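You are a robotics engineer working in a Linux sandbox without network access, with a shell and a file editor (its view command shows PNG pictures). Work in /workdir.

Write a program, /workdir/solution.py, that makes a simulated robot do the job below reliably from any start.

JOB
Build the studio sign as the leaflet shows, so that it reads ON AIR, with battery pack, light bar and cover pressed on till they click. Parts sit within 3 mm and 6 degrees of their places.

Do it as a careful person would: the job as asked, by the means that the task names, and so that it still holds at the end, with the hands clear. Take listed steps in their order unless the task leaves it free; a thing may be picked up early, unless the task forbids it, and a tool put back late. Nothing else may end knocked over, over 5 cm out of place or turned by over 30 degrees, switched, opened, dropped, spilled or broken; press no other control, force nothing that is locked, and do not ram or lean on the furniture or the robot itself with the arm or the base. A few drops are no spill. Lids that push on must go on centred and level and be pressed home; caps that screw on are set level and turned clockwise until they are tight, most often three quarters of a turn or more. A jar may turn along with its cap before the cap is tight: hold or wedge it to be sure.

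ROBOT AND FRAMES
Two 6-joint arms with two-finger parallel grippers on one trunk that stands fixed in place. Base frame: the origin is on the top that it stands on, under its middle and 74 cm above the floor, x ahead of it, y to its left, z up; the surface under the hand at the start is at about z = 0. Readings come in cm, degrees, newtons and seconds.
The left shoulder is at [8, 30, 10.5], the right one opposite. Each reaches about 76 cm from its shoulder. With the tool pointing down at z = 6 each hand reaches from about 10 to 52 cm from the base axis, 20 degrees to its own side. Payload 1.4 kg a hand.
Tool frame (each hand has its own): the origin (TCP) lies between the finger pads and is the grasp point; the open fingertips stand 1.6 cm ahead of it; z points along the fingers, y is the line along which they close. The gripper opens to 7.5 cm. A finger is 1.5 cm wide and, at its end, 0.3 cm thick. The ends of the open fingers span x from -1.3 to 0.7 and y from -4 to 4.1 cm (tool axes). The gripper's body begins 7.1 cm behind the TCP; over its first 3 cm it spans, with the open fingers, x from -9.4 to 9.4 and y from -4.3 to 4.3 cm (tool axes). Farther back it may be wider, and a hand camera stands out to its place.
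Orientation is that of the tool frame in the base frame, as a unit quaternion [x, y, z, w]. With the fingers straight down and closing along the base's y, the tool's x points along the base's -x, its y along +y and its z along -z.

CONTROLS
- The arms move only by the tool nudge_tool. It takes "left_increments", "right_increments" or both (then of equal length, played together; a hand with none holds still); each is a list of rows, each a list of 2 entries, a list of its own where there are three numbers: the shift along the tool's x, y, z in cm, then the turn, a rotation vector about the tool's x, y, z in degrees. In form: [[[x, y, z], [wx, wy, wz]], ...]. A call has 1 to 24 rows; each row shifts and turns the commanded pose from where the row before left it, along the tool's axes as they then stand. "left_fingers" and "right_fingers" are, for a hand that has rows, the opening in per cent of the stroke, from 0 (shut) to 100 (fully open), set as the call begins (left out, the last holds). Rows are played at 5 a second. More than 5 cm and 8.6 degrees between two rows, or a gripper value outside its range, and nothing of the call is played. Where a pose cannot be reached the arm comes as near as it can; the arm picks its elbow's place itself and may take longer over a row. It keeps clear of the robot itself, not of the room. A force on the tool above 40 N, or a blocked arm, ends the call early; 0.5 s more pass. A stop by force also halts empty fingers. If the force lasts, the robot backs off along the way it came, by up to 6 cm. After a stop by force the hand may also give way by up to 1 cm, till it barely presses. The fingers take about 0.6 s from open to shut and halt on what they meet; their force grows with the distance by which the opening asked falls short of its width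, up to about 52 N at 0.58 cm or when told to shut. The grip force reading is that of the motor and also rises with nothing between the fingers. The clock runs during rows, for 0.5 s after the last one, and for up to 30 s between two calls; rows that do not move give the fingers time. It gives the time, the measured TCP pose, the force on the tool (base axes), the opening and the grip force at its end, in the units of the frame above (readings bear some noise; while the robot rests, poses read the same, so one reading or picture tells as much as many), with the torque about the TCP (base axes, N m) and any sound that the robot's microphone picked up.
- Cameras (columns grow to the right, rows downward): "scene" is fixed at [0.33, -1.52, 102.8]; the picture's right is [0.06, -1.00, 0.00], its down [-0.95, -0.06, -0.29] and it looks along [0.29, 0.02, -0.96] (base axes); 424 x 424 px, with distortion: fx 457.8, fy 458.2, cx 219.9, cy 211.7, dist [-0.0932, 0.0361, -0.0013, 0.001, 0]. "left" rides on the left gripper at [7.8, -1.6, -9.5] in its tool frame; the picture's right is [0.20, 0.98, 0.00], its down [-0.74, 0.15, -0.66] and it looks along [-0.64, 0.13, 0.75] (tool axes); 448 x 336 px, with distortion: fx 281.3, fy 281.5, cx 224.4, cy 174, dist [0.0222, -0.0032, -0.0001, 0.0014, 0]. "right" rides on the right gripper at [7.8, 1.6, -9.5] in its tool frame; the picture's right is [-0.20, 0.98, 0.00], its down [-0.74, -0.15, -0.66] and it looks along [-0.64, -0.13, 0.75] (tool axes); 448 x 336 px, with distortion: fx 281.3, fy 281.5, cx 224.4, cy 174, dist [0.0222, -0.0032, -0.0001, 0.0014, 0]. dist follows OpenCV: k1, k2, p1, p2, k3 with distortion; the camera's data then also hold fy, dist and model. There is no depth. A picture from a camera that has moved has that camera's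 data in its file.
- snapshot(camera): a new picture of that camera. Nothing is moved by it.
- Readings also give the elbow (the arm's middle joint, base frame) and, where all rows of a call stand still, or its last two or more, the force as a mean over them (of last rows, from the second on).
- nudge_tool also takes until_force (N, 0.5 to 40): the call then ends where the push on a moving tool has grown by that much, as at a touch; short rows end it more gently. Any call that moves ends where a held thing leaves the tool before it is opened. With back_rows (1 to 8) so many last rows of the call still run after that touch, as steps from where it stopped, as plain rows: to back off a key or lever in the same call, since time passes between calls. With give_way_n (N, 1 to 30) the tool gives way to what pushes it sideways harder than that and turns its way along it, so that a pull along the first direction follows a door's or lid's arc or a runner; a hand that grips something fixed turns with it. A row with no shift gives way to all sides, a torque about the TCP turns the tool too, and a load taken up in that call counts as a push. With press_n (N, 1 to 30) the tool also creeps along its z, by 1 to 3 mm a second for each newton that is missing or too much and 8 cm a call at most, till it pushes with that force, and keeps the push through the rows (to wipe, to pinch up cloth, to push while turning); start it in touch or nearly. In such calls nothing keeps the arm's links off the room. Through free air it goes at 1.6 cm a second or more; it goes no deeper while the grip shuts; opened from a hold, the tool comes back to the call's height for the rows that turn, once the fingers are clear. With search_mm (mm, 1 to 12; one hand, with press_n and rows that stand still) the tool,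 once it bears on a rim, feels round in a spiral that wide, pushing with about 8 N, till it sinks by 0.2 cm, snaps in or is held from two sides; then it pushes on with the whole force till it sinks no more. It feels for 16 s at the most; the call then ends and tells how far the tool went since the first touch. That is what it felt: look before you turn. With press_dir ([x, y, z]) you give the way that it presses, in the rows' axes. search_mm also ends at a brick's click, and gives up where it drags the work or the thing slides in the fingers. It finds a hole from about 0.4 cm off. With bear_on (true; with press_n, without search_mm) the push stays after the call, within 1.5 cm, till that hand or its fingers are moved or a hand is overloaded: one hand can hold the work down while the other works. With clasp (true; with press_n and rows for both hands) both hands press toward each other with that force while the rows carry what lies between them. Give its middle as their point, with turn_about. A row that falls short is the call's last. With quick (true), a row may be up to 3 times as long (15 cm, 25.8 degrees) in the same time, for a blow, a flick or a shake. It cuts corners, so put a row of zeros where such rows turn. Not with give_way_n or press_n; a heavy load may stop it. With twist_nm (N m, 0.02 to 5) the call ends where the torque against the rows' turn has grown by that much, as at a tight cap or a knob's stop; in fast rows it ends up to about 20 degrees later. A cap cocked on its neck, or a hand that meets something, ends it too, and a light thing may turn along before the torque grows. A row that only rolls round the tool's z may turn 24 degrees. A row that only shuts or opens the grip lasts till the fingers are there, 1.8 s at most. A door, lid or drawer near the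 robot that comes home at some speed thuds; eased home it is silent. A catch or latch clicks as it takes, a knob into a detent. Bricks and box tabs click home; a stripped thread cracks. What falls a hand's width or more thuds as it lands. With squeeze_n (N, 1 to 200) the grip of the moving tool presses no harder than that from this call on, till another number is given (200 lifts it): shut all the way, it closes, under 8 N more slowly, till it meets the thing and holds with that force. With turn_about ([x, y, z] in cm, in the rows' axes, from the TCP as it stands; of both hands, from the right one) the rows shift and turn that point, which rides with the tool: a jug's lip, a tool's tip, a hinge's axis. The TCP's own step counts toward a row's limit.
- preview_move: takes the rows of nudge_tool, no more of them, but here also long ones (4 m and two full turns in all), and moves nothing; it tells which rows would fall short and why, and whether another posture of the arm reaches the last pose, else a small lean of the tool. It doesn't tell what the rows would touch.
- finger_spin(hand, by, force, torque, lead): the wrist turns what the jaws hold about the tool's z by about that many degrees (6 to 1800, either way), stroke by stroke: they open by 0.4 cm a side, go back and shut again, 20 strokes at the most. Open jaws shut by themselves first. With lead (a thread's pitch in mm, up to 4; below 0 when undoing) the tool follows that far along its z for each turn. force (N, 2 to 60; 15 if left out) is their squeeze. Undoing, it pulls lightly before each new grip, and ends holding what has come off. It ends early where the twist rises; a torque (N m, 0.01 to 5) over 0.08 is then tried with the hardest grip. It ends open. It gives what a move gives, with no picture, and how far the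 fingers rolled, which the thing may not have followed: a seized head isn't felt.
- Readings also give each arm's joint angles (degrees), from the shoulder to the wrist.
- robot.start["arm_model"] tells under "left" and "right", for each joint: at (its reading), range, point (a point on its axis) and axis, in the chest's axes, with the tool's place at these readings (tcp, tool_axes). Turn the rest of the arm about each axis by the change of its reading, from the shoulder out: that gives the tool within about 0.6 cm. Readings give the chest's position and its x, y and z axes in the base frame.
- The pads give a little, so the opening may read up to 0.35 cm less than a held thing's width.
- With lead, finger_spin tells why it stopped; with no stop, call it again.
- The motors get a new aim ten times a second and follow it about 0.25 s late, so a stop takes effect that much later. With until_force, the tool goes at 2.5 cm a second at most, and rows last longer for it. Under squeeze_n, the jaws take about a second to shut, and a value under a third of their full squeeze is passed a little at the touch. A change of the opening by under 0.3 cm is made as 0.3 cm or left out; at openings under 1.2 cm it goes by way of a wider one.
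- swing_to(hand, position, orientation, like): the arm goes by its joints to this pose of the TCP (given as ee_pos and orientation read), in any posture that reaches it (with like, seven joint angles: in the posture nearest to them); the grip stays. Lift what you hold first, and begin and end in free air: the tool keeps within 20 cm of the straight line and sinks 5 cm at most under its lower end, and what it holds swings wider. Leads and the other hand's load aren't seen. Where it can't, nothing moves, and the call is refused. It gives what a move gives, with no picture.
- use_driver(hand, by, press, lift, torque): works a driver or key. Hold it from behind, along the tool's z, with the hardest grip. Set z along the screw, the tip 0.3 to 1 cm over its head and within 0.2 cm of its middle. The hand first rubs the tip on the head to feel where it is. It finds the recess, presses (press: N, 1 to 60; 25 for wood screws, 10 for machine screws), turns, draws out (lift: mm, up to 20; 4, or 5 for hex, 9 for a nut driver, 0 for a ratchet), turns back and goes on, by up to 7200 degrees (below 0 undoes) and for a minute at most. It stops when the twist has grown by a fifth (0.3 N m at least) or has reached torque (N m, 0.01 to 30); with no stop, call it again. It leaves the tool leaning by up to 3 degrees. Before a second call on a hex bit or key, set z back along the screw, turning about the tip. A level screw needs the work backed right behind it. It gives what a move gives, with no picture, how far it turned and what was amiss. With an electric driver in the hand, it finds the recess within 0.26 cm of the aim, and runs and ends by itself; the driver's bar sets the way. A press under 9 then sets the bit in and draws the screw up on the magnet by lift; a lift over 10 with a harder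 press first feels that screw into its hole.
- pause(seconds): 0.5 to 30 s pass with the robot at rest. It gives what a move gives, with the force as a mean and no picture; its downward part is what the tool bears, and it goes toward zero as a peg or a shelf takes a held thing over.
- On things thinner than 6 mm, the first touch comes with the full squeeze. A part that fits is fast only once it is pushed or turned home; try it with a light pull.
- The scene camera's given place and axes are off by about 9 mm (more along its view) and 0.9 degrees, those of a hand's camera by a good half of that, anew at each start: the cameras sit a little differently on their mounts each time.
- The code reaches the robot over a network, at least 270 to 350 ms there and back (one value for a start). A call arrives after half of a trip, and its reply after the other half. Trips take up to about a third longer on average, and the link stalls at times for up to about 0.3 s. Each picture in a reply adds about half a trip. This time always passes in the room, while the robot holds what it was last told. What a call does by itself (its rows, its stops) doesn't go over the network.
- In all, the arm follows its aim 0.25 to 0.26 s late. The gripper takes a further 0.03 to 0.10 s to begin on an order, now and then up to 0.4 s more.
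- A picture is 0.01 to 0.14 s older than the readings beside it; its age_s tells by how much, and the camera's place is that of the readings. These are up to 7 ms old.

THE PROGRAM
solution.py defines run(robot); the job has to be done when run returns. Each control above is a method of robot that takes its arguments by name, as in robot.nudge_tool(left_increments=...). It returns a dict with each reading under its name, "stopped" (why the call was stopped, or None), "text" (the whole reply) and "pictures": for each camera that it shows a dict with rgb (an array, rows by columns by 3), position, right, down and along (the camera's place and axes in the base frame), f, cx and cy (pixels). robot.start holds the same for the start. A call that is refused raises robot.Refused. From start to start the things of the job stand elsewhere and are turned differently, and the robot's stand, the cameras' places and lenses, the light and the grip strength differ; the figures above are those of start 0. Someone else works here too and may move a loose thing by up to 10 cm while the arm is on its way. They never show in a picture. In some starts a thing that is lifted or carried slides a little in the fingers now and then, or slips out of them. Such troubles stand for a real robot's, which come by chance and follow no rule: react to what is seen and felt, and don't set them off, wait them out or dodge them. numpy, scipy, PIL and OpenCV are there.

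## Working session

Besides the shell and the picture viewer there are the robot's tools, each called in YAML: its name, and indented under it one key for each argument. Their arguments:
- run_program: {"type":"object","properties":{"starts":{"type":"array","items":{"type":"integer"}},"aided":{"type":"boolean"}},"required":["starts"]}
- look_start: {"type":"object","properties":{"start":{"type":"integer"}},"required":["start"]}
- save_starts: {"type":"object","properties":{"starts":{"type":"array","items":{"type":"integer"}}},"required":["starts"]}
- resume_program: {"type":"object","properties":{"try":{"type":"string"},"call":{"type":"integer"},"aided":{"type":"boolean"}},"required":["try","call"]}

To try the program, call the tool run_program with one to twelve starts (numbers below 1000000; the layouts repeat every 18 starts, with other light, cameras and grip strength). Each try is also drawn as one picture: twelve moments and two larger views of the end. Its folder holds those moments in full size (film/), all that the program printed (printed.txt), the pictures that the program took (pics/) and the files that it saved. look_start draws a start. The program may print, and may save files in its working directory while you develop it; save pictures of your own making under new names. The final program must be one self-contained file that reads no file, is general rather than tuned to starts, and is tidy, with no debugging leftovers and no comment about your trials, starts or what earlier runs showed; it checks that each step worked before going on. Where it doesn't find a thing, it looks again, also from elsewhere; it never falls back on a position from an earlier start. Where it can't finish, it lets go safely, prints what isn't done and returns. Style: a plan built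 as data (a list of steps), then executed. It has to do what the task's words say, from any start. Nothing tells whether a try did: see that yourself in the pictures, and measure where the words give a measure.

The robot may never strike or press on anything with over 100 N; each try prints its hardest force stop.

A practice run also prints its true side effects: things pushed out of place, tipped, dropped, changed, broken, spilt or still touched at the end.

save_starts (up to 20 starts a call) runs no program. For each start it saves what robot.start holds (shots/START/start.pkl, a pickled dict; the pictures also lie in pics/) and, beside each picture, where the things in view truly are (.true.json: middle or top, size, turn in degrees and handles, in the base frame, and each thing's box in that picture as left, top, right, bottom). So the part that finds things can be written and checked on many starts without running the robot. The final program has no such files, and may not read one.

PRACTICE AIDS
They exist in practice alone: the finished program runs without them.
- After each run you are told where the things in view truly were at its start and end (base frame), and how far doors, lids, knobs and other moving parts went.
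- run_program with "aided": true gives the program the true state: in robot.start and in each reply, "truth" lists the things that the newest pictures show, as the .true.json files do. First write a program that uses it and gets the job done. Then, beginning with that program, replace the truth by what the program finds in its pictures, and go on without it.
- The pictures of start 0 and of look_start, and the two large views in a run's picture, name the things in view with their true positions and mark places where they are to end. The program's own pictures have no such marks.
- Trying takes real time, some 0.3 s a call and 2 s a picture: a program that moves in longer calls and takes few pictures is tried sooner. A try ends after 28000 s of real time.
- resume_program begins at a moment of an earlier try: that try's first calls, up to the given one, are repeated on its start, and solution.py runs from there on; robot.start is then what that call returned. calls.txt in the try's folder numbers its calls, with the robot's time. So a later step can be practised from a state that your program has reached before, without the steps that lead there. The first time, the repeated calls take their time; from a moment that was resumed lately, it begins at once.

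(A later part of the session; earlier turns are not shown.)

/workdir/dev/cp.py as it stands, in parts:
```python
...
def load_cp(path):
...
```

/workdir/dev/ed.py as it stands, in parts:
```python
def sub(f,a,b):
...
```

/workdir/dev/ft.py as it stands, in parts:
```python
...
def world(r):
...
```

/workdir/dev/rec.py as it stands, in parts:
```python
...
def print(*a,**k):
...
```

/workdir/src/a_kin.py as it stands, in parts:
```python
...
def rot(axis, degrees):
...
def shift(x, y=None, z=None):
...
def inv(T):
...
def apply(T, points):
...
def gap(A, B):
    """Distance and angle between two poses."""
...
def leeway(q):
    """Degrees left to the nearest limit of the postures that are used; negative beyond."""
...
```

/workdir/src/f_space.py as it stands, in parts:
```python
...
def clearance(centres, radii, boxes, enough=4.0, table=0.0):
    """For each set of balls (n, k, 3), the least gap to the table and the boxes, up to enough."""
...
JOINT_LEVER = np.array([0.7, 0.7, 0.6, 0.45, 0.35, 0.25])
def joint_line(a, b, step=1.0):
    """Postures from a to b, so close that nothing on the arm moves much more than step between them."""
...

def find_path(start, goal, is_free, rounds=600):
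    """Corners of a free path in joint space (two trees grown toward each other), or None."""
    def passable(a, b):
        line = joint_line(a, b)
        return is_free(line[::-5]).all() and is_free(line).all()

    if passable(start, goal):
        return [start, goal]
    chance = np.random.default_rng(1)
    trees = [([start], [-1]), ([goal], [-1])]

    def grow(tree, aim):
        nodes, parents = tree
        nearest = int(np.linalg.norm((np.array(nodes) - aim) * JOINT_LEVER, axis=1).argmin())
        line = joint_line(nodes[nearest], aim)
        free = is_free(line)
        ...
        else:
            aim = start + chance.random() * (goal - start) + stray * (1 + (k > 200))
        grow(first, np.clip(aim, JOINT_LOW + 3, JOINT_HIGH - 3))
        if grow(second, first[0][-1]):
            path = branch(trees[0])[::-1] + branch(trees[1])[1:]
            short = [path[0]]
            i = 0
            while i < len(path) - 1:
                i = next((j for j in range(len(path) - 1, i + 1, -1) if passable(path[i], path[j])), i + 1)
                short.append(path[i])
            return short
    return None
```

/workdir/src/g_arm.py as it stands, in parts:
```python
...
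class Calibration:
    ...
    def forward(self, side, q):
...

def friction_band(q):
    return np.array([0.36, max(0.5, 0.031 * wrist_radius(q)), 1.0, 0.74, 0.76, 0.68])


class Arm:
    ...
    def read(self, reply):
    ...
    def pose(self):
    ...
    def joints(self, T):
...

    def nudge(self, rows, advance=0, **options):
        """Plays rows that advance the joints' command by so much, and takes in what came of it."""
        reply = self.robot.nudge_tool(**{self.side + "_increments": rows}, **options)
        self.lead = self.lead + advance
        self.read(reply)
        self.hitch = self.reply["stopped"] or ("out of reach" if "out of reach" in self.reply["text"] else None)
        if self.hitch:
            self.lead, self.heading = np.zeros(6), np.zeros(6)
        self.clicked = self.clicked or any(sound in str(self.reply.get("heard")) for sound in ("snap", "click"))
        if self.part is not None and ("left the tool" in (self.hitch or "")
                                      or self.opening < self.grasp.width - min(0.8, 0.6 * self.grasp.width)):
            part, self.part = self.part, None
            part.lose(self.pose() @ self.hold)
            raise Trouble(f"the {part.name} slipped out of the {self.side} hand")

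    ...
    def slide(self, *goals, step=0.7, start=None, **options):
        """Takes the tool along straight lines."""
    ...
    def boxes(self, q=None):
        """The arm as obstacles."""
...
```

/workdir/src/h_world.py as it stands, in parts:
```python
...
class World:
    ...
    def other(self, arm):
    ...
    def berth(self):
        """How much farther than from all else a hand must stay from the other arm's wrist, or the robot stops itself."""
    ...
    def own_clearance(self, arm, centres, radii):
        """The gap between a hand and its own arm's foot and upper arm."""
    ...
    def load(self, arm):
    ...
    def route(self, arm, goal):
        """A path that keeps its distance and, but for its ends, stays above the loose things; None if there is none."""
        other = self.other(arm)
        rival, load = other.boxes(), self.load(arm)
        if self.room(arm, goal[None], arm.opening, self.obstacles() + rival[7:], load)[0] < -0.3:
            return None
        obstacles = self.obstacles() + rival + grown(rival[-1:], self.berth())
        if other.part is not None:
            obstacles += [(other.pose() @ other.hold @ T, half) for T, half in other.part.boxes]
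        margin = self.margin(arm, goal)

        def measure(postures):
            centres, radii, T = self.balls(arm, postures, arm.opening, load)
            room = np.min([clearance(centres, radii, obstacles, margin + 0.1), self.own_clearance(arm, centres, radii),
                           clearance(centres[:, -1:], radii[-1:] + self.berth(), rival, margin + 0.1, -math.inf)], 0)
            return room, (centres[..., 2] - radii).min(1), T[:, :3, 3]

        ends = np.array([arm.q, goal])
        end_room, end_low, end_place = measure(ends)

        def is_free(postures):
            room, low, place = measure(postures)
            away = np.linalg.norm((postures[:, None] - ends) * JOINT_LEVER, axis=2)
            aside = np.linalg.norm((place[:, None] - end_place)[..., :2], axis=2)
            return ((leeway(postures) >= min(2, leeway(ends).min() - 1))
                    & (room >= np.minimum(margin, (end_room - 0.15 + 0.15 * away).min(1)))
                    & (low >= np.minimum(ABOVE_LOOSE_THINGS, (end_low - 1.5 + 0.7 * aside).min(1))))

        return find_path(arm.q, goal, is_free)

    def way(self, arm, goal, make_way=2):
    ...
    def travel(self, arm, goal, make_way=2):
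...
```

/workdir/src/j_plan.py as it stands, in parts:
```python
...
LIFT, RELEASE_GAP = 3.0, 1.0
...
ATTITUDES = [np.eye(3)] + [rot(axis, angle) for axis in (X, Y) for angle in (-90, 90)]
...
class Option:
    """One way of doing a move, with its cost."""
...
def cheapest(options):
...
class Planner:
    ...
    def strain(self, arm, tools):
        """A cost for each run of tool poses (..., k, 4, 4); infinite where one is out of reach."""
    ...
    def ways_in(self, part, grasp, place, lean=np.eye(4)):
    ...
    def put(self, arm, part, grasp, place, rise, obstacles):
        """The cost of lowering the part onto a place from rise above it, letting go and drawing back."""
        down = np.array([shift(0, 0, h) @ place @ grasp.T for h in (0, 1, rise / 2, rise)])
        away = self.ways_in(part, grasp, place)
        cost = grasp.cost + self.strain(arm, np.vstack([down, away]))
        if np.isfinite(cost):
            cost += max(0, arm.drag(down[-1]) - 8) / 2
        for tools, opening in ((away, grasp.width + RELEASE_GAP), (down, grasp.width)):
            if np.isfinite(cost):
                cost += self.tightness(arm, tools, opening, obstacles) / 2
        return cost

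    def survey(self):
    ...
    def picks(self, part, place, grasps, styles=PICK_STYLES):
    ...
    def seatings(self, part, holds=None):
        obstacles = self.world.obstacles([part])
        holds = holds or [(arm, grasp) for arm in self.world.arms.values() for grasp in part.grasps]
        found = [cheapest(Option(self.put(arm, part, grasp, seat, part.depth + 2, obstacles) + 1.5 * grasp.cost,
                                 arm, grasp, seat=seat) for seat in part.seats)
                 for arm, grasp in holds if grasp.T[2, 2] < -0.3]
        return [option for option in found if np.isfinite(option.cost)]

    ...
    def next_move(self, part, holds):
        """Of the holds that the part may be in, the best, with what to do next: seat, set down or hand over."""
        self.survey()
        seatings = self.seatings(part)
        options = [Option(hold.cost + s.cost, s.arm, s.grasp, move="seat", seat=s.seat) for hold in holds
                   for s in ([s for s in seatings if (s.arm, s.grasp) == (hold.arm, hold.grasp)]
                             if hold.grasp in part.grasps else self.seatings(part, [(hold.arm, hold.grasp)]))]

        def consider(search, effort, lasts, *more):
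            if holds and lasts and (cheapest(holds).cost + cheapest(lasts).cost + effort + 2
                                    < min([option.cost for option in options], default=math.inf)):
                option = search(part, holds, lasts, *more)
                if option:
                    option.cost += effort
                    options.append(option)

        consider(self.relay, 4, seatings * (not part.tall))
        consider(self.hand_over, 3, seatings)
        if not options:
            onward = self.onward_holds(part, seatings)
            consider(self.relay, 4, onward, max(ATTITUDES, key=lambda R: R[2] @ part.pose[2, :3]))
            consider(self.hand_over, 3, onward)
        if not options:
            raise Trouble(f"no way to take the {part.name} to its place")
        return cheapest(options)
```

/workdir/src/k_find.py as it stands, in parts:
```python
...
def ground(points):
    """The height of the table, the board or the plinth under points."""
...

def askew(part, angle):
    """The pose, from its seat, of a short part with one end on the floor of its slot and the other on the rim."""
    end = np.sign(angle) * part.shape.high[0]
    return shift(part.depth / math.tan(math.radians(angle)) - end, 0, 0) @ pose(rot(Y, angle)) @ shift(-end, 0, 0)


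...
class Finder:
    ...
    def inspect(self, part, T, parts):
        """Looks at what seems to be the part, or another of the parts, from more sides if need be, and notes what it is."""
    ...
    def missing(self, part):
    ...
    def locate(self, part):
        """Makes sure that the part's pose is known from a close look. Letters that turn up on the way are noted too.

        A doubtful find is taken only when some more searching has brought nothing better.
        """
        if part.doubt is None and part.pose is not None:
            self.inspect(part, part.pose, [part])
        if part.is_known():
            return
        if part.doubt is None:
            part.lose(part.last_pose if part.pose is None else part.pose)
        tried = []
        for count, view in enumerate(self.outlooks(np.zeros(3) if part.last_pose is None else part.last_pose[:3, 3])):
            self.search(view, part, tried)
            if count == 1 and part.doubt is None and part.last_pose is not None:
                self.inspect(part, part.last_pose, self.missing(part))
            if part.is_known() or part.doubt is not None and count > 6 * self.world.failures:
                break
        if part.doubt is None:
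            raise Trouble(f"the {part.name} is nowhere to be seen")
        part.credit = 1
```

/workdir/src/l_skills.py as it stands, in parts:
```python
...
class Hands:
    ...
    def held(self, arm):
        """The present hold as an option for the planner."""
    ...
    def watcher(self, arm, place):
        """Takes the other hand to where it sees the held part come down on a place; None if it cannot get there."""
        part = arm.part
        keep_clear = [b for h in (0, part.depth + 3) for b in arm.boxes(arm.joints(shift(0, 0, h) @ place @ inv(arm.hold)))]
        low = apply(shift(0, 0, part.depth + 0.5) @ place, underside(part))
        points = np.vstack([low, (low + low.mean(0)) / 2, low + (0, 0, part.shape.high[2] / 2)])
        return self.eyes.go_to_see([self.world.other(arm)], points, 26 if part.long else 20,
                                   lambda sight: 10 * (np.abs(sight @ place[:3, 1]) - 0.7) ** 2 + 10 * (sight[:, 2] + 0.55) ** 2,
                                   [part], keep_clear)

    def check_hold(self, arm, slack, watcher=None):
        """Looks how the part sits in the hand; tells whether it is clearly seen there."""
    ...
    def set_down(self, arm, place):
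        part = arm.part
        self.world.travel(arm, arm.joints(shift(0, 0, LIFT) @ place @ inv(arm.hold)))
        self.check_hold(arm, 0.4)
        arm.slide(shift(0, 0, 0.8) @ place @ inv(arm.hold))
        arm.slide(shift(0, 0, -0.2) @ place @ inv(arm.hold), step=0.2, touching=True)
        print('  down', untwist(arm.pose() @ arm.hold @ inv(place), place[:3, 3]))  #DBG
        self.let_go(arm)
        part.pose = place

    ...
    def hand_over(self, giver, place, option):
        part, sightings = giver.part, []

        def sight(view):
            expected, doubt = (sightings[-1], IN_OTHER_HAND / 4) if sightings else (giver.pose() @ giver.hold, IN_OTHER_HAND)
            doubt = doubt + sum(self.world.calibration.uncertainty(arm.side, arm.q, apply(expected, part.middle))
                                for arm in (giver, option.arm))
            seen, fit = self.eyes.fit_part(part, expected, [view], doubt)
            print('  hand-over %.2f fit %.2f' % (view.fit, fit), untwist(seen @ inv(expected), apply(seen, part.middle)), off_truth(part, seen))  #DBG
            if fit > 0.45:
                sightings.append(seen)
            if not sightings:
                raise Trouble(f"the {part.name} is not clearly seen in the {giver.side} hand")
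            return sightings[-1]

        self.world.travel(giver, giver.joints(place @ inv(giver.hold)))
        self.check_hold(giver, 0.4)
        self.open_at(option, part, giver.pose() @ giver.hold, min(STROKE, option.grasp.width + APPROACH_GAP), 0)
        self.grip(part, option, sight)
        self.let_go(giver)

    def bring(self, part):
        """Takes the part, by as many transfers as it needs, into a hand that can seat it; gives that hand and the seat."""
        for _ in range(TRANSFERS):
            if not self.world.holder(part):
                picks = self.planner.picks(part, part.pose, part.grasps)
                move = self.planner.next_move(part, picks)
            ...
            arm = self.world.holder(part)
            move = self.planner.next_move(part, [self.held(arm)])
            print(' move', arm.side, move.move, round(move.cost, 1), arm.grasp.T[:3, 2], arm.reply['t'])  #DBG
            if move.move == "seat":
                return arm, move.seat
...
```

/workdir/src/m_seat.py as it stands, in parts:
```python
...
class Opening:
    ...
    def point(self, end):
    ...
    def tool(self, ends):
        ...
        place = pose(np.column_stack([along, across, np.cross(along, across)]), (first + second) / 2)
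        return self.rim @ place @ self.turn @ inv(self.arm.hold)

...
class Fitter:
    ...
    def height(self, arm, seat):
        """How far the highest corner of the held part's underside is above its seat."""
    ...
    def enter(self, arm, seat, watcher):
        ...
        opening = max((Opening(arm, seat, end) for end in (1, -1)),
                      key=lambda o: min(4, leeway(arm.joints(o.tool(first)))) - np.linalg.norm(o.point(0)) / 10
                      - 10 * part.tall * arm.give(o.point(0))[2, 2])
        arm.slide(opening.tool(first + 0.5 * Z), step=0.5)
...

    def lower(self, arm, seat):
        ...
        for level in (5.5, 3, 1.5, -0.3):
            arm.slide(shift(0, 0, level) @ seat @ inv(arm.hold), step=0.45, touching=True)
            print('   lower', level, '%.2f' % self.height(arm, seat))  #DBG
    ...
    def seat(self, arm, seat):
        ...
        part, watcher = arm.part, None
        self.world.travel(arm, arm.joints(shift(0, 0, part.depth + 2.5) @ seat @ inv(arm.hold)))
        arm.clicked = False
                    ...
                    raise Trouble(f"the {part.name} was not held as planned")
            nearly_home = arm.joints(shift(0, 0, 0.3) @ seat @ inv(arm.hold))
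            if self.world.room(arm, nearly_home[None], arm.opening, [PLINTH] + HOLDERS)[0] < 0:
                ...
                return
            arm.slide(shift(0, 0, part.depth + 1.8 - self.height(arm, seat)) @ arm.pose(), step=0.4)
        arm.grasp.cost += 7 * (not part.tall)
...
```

```bash
cd /workdir; export OMP_NUM_THREADS=1 OPENBLAS_NUM_THREADS=1; python3 - <<'E'
exec(open('/workdir/dev/ed.py').read())
# lean
sub('g_arm.py','''

def friction_band(q):''','''LEAN_ANGLES = np.arange(-9, 9.1, 0.25)
LEANS = np.array([pose(rot(X, angle)) for angle in LEAN_ANGLES])


def friction_band(q):''')
sub('g_arm.py','''    def nudge(self, rows, advance=0, **options):''','''    def tool_for(self, place, part=None, hold=None):
        """The tool pose that has a part (the held one, if none is given) at a place.

        A tall part leans about its lower edge as far as it must to keep the joints off their limits.
        """
        part, hold = (self.part, self.hold) if part is None else (part, hold)
        if not part.tall:
            return place @ inv(hold)
        tools = place @ LEANS @ inv(hold)
        return tools[(np.minimum(leeway(self.joints(tools)), 3) - np.abs(LEAN_ANGLES) / 5).argmax()]

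    def nudge(self, rows, advance=0, **options):''')
sub('j_plan.py','''        down = np.array([shift(0, 0, h) @ place @ grasp.T for h in (0, 1, rise / 2, rise)])
        away = self.ways_in(part, grasp, place)
        cost = grasp.cost + self.strain(arm, np.vstack([down, away]))
''','''        down = np.array([arm.tool_for(shift(0, 0, h) @ place, part, inv(grasp.T)) for h in (0, 1, rise / 2, rise)])
        away = self.ways_in(part, grasp, place)
        cost = grasp.cost + self.strain(arm, np.vstack([down, away])) + gap(down[-1], away[0])[1] / 2
''')
sub('j_plan.py','''        found = [cheapest(Option(self.put(arm, part, grasp, seat, part.depth + 2, obstacles) + 1.5 * grasp.cost,
                                 arm, grasp, seat=seat) for seat in part.seats)
''','''        found = [cheapest(Option(self.put(arm, part, grasp, seat, part.depth + 2, obstacles) + 1.5 * grasp.cost
                                 + 10 * (part.tall and grasp.T[2, 2] > -0.6), arm, grasp, seat=seat) for seat in part.seats)
''')
sub('j_plan.py','''            if holds and lasts and (cheapest(holds).cost + cheapest(lasts).cost + effort + 2
                                    < min([option.cost for option in options], default=math.inf)):
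''','''            if holds and lasts and (cheapest(holds).cost + cheapest(lasts).cost + effort + 2
                                    < min([option.cost for option in options], default=math.inf)):
''')
sub('j_plan.py','''            consider(self.relay, 4, onward, max(ATTITUDES''','''            consider(self.relay, 4, onward * (not part.tall), max(ATTITUDES''')
sub('l_skills.py','''        keep_clear = [b for h in (0, part.depth + 3) for b in arm.boxes(arm.joints(shift(0, 0, h) @ place @ inv(arm.hold)))]''',
'''        keep_clear = [b for h in (0, part.depth + 3) for b in arm.boxes(arm.joints(arm.tool_for(shift(0, 0, h) @ place)))]''')
sub('l_skills.py','''        self.world.travel(arm, arm.joints(shift(0, 0, LIFT) @ place @ inv(arm.hold)))
        self.check_hold(arm, 0.4)
        arm.slide(shift(0, 0, 0.8) @ place @ inv(arm.hold))
        arm.slide(shift(0, 0, -0.2) @ place @ inv(arm.hold), step=0.2, touching=True)
''','''        self.world.travel(arm, arm.joints(arm.tool_for(shift(0, 0, LIFT) @ place)))
        self.check_hold(arm, 0.4)
        arm.slide(arm.tool_for(shift(0, 0, 0.8) @ place))
        arm.slide(arm.tool_for(shift(0, 0, -0.2) @ place), step=0.2, touching=True)
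''')
sub('l_skills.py','''giver.joints(place @ inv(giver.hold))''','''giver.joints(giver.tool_for(place))''')
sub('m_seat.py','''        return self.rim @ place @ self.turn @ inv(self.arm.hold)''','''        return self.arm.tool_for(self.rim @ place @ self.turn)''')
sub('m_seat.py','''            arm.slide(shift(0, 0, level) @ seat @ inv(arm.hold), step=0.45, touching=True)''','''            arm.slide(arm.tool_for(shift(0, 0, level) @ seat), step=0.45, touching=True)''')
sub('m_seat.py','''arm.joints(shift(0, 0, part.depth + 2.5) @ seat @ inv(arm.hold)))''','''arm.joints(arm.tool_for(shift(0, 0, part.depth + 2.5) @ seat)))''')
sub('m_seat.py','''arm.joints(shift(0, 0, 0.3) @ seat @ inv(arm.hold))''','''arm.joints(arm.tool_for(shift(0, 0, 0.3) @ seat))''')
sub('m_seat.py','''            arm.slide(shift(0, 0, part.depth + 1.8 - self.height(arm, seat)) @ arm.pose(), step=0.4)''','''            arm.slide(arm.tool_for(shift(0, 0, part.depth + 1.8 - self.height(arm, seat)) @ arm.pose() @ arm.hold), step=0.4)''')
sub('m_seat.py','''                      key=lambda o: min(4, leeway(arm.joints(o.tool(first)))) - np.linalg.norm(o.point(0)) / 10
''','''                      key=lambda o: min(4, leeway(arm.joints(o.tool(first)))) - np.linalg.norm(o.point(0)) / 10
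''')
# fall back on the planned grasp
sub('l_skills.py','''            move = self.planner.next_move(part, [self.held(arm)])
''','''            move = self.planner.next_move(part, [self.held(arm)] + [Option(15, arm, arm.grasp)] * part.tall)
''')
# dropped
sub('k_find.py','''def askew(part, angle):''','''def fallen(part, T):
    """The pose, lowered till the part touches the ground."""
    points = apply(T, part.shape.points)
    return shift(0, 0, min(0, (ground(points) - points[:, 2]).max())) @ T


def askew(part, angle):''')
sub('k_find.py','''self.inspect(part, part.last_pose, self.missing(part))''','''self.inspect(part, fallen(part, part.last_pose), self.missing(part))''')
# taut paths
s=open('src/f_space.py').read()
s=s.replace('''def find_path(start, goal, is_free, rounds=600):
    """Corners of a free path in joint space (two trees grown toward each other), or None."""
    def passable(a, b):
        line = joint_line(a, b)
        return is_free(line[::-5]).all() and is_free(line).all()

    if passable(start, goal):
''','''def passable(a, b, is_free):
    line = joint_line(a, b)
    return is_free(line[::-5]).all() and is_free(line).all()


def taut(path, is_free, rounds=80):
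    """A path with its corners cut as far as is free."""
    chance = np.random.default_rng(2)
    for _ in range(rounds):
        lengths = np.append(0, np.cumsum(np.linalg.norm(np.diff(path, axis=0) * JOINT_LEVER, axis=1)))
        cuts = np.sort(chance.uniform(0, lengths[-1], 2))
        i, j = np.searchsorted(lengths, cuts)
        a, b = np.transpose([np.interp(cuts, lengths, joint) for joint in np.transpose(path)])
        if i < j and np.linalg.norm((b - a) * JOINT_LEVER) < cuts[1] - cuts[0] - 1 and passable(a, b, is_free):
            path = path[:i] + [a, b] + path[j:]
    return path


def find_path(start, goal, is_free, rounds=600):
    """Corners of a free path in joint space (two trees grown toward each other), or None."""
    if passable(start, goal, is_free):
''').replace("if passable(path[i], path[j])), i + 1)","if passable(path[i], path[j], is_free)), i + 1)")
open('src/f_space.py','w').write(s)
sub('h_world.py','''            room = np.min([clearance(centres, radii, obstacles, margin + 0.1), self.own_clearance(arm, centres, radii),
                           clearance(centres[:, -1:], radii[-1:] + self.berth(), rival, margin + 0.1, -math.inf)], 0)''',
'''            room = np.min([clearance(centres, radii, obstacles, margin + 1.1), self.own_clearance(arm, centres, radii),
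                           clearance(centres[:, -1:], radii[-1:] + self.berth(), rival, margin + 1.1, -math.inf)], 0)''')
sub('h_world.py','''        def is_free(postures):
''','''        def is_free(postures, extra=0):
''')
sub('h_world.py','''(room >= np.minimum(margin, (end_room - 0.15 + 0.15 * away).min(1)))''','''(room >= np.minimum(margin + extra, (end_room - 0.15 + 0.15 * away).min(1)))''')
sub('h_world.py','''        return find_path(arm.q, goal, is_free)
''','''        path = find_path(arm.q, goal, is_free)
        return path if path is None or load is None else taut(path, lambda postures: is_free(postures, 1))
''')
E
cat > /tmp/t.py <<'E'
exec(open('/workdir/dev/cp.py').read())
import time
for f in sorted(glob.glob('/workdir/runs/042_start312/cp_*.pkl')):
    if pickle.load(open(f,'rb'))['tag']=='red panel': break
job,d=load_cp(f);p=job.world.parts['red panel'];job.planner.survey();t=time.time()
for o in sorted(job.planner.seatings(p),key=lambda o:o.cost)[:6]: print(o.arm.side,round(o.cost,1),o.grasp.T[:3,3],o.grasp.T[:3,2])
m=job.planner.next_move(p,job.planner.picks(p,p.pose,p.grasps));print(m.move,m.arm.side,m.cost,m.grasp.T[:3,2],time.time()-t)
_taut=taut
def stats(job,a,path):
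    line=np.vstack([path[0]]+[joint_line(x,y) for x,y in zip(path,path[1:])]);P=(job.world.calibration.forward(a.side,line)[0]@a.hold)[:,:3,3]
    return f"n{len(path)} len {np.linalg.norm(np.diff(P,axis=0),axis=1).sum():.0f} zmax {P[:,2].max():.0f} xmax {P[:,0].max():.0f} x0 {P[0,0]:.0f}"
for f in sorted(glob.glob('/workdir/runs/042_start31[78]/cp_*.pkl')):
    job,d=load_cp(f);a=next((a for a in job.world.arms.values() if a.part),None)
    if not a: continue
    p=a.part;job.planner.survey()
    s=cheapest(job.planner.seatings(p,[(a,job.hands.held(a).grasp)]))
    if not s: continue
    o=job.world.other(a);o.q=o.rest.copy() if o.part is None else o.q
    goal=a.joints(a.tool_for(shift(0,0,p.depth+2.5)@s.seat))
    taut=lambda p,f:p;p0=job.world.route(a,goal);taut=_taut;t=time.time();p1=job.world.route(a,goal)
    if p0: print(f[-20:],p.name,stats(job,a,p0),'->',stats(job,a,p1),'%.1fs'%(time.time()-t))
E
python3 /tmp/t.py
```

```text
left 10.3 [-7.24  0.    7.65] [ 0.71  0.   -0.71]
left 10.3 [7.24 0.   7.65] [-0.71  0.   -0.71]
left 11.8 [-4.24  0.    7.65] [ 0.71  0.   -0.71]
left 11.8 [4.24 0.   7.65] [-0.71  0.   -0.71]
right 13.2 [-5.07  0.    7.81] [-0.5   0.   -0.87]
right 13.2 [5.07 0.   7.81] [ 0.5   0.   -0.87]
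seat right 17.12405794844633 [ 0.5   0.   -0.87] 1.3234519958496094
start317/cp_0071.pkl battery pack n3 len 21 zmax 11 xmax 11 x0 11 -> n4 len 18 zmax 9 xmax 11 x0 11 0.0s
start317/cp_0118.pkl light bar n3 len 37 zmax 29 xmax -0 x0 -5 -> n5 len 31 zmax 27 xmax -2 x0 -5 0.2s
start317/cp_0168.pkl letter O n4 len 47 zmax 21 xmax -8 x0 -21 -> n6 len 33 zmax 15 xmax -8 x0 -21 0.5s
start317/cp_0193.pkl letter N n5 len 79 zmax 22 xmax 24 x0 14 -> n7 len 52 zmax 11 xmax 18 x0 14 0.2s
start318/cp_0136.pkl battery pack n2 len 22 zmax 20 xmax -3 x0 -10 -> n2 len 22 zmax 20 xmax -3 x0 -10 0.0s
start318/cp_0229.pkl light bar n3 len 53 zmax 26 xmax 6 x0 -12 -> n6 len 28 zmax 21 xmax -3 x0 -12 0.2s
start318/cp_0283.pkl letter O n4 len 56 zmax 16 xmax -1 x0 -11 -> n9 len 33 zmax 16 xmax -3 x0 -11 0.2s
start318/cp_0338.pkl letter N n2 len 17 zmax 19 xmax -8 x0 -8 -> n2 len 17 zmax 19 xmax -8 x0 -8 0.0s
start318/cp_0380.pkl letter R n3 len 19 zmax 10 xmax -10 x0 -19 -> n4 len 16 zmax 8 xmax -10 x0 -19 0.1s
start318/cp_0403.pkl letter I n4 len 65 zmax 27 xmax 9 x0 4 -> n6 len 40 zmax 9 xmax 8 x0 4 0.1s
start318/cp_0434.pkl letter A n4 len 73 zmax 28 xmax 14 x0 9 -> n6 len 51 zmax 10 xmax 13 x0 9 0.1s
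start318/cp_0475.pkl red panel n3 len 57 zmax 22 xmax 12 x0 -0 -> n5 len 30 zmax 15 xmax 3 x0 -0 0.2s
start318/cp_0534.pkl cover n3 len 40 zmax 19 xmax 2 x0 -0 -> n4 len 37 zmax 15 xmax 2 x0 -0 0.1s
```

```bash
cd /workdir && ls && wc -l src/*.py && export OMP_NUM_THREADS=1 OPENBLAS_NUM_THREADS=1 && python3 dev/mk.py && time python3 dev/mock.py 0 6 2>&1 | tail -40
```

```text
dev
pics
runs
shots
solution.py
src
src_bak_0730
src_bak_0830
src_bak_1010
src_bak_1035
src_bak_1230
src_bak_1400
src_bak_1415
src_bak_1500
start0
v
   161 src/a_kin.py
   107 src/b_shapes.py
   204 src/c_models.py
   297 src/d_view.py
    62 src/e_hand.py
   177 src/f_space.py
   259 src/g_arm.py
   157 src/h_world.py
   271 src/i_eyes.py
   235 src/j_plan.py
   343 src/k_find.py
   169 src/l_skills.py
   233 src/m_seat.py
   130 src/n_job.py
  2805 total
calls []
start 0 t 582 calls 197 pics 53 cpu 25 |pac rsea3 s2 |bar lhan14 lhan12 s6 |O lsea3 s2 |N lsea3 s1 |R lset9 lset8 rsea3 s2 |I lhan15 lhan8 s1 |A lhan15 lhan7 s1 |pan rsea4 s3 |cov rsea3 s2 
start 6 t 472 calls 166 pics 49 cpu 21 |pac rsea3 s1 |bar lhan16 lhan12 s6 |O rsea4 s3 |N rsea4 s2 |R rsea4 s2 |I rsea4 s2 |A rset10 rset8 rsea3 s2 |pan rsea11 s10 |cov rsea5 s3 
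real	0m46.443s
user	0m45.786s
sys	0m0.268s
```

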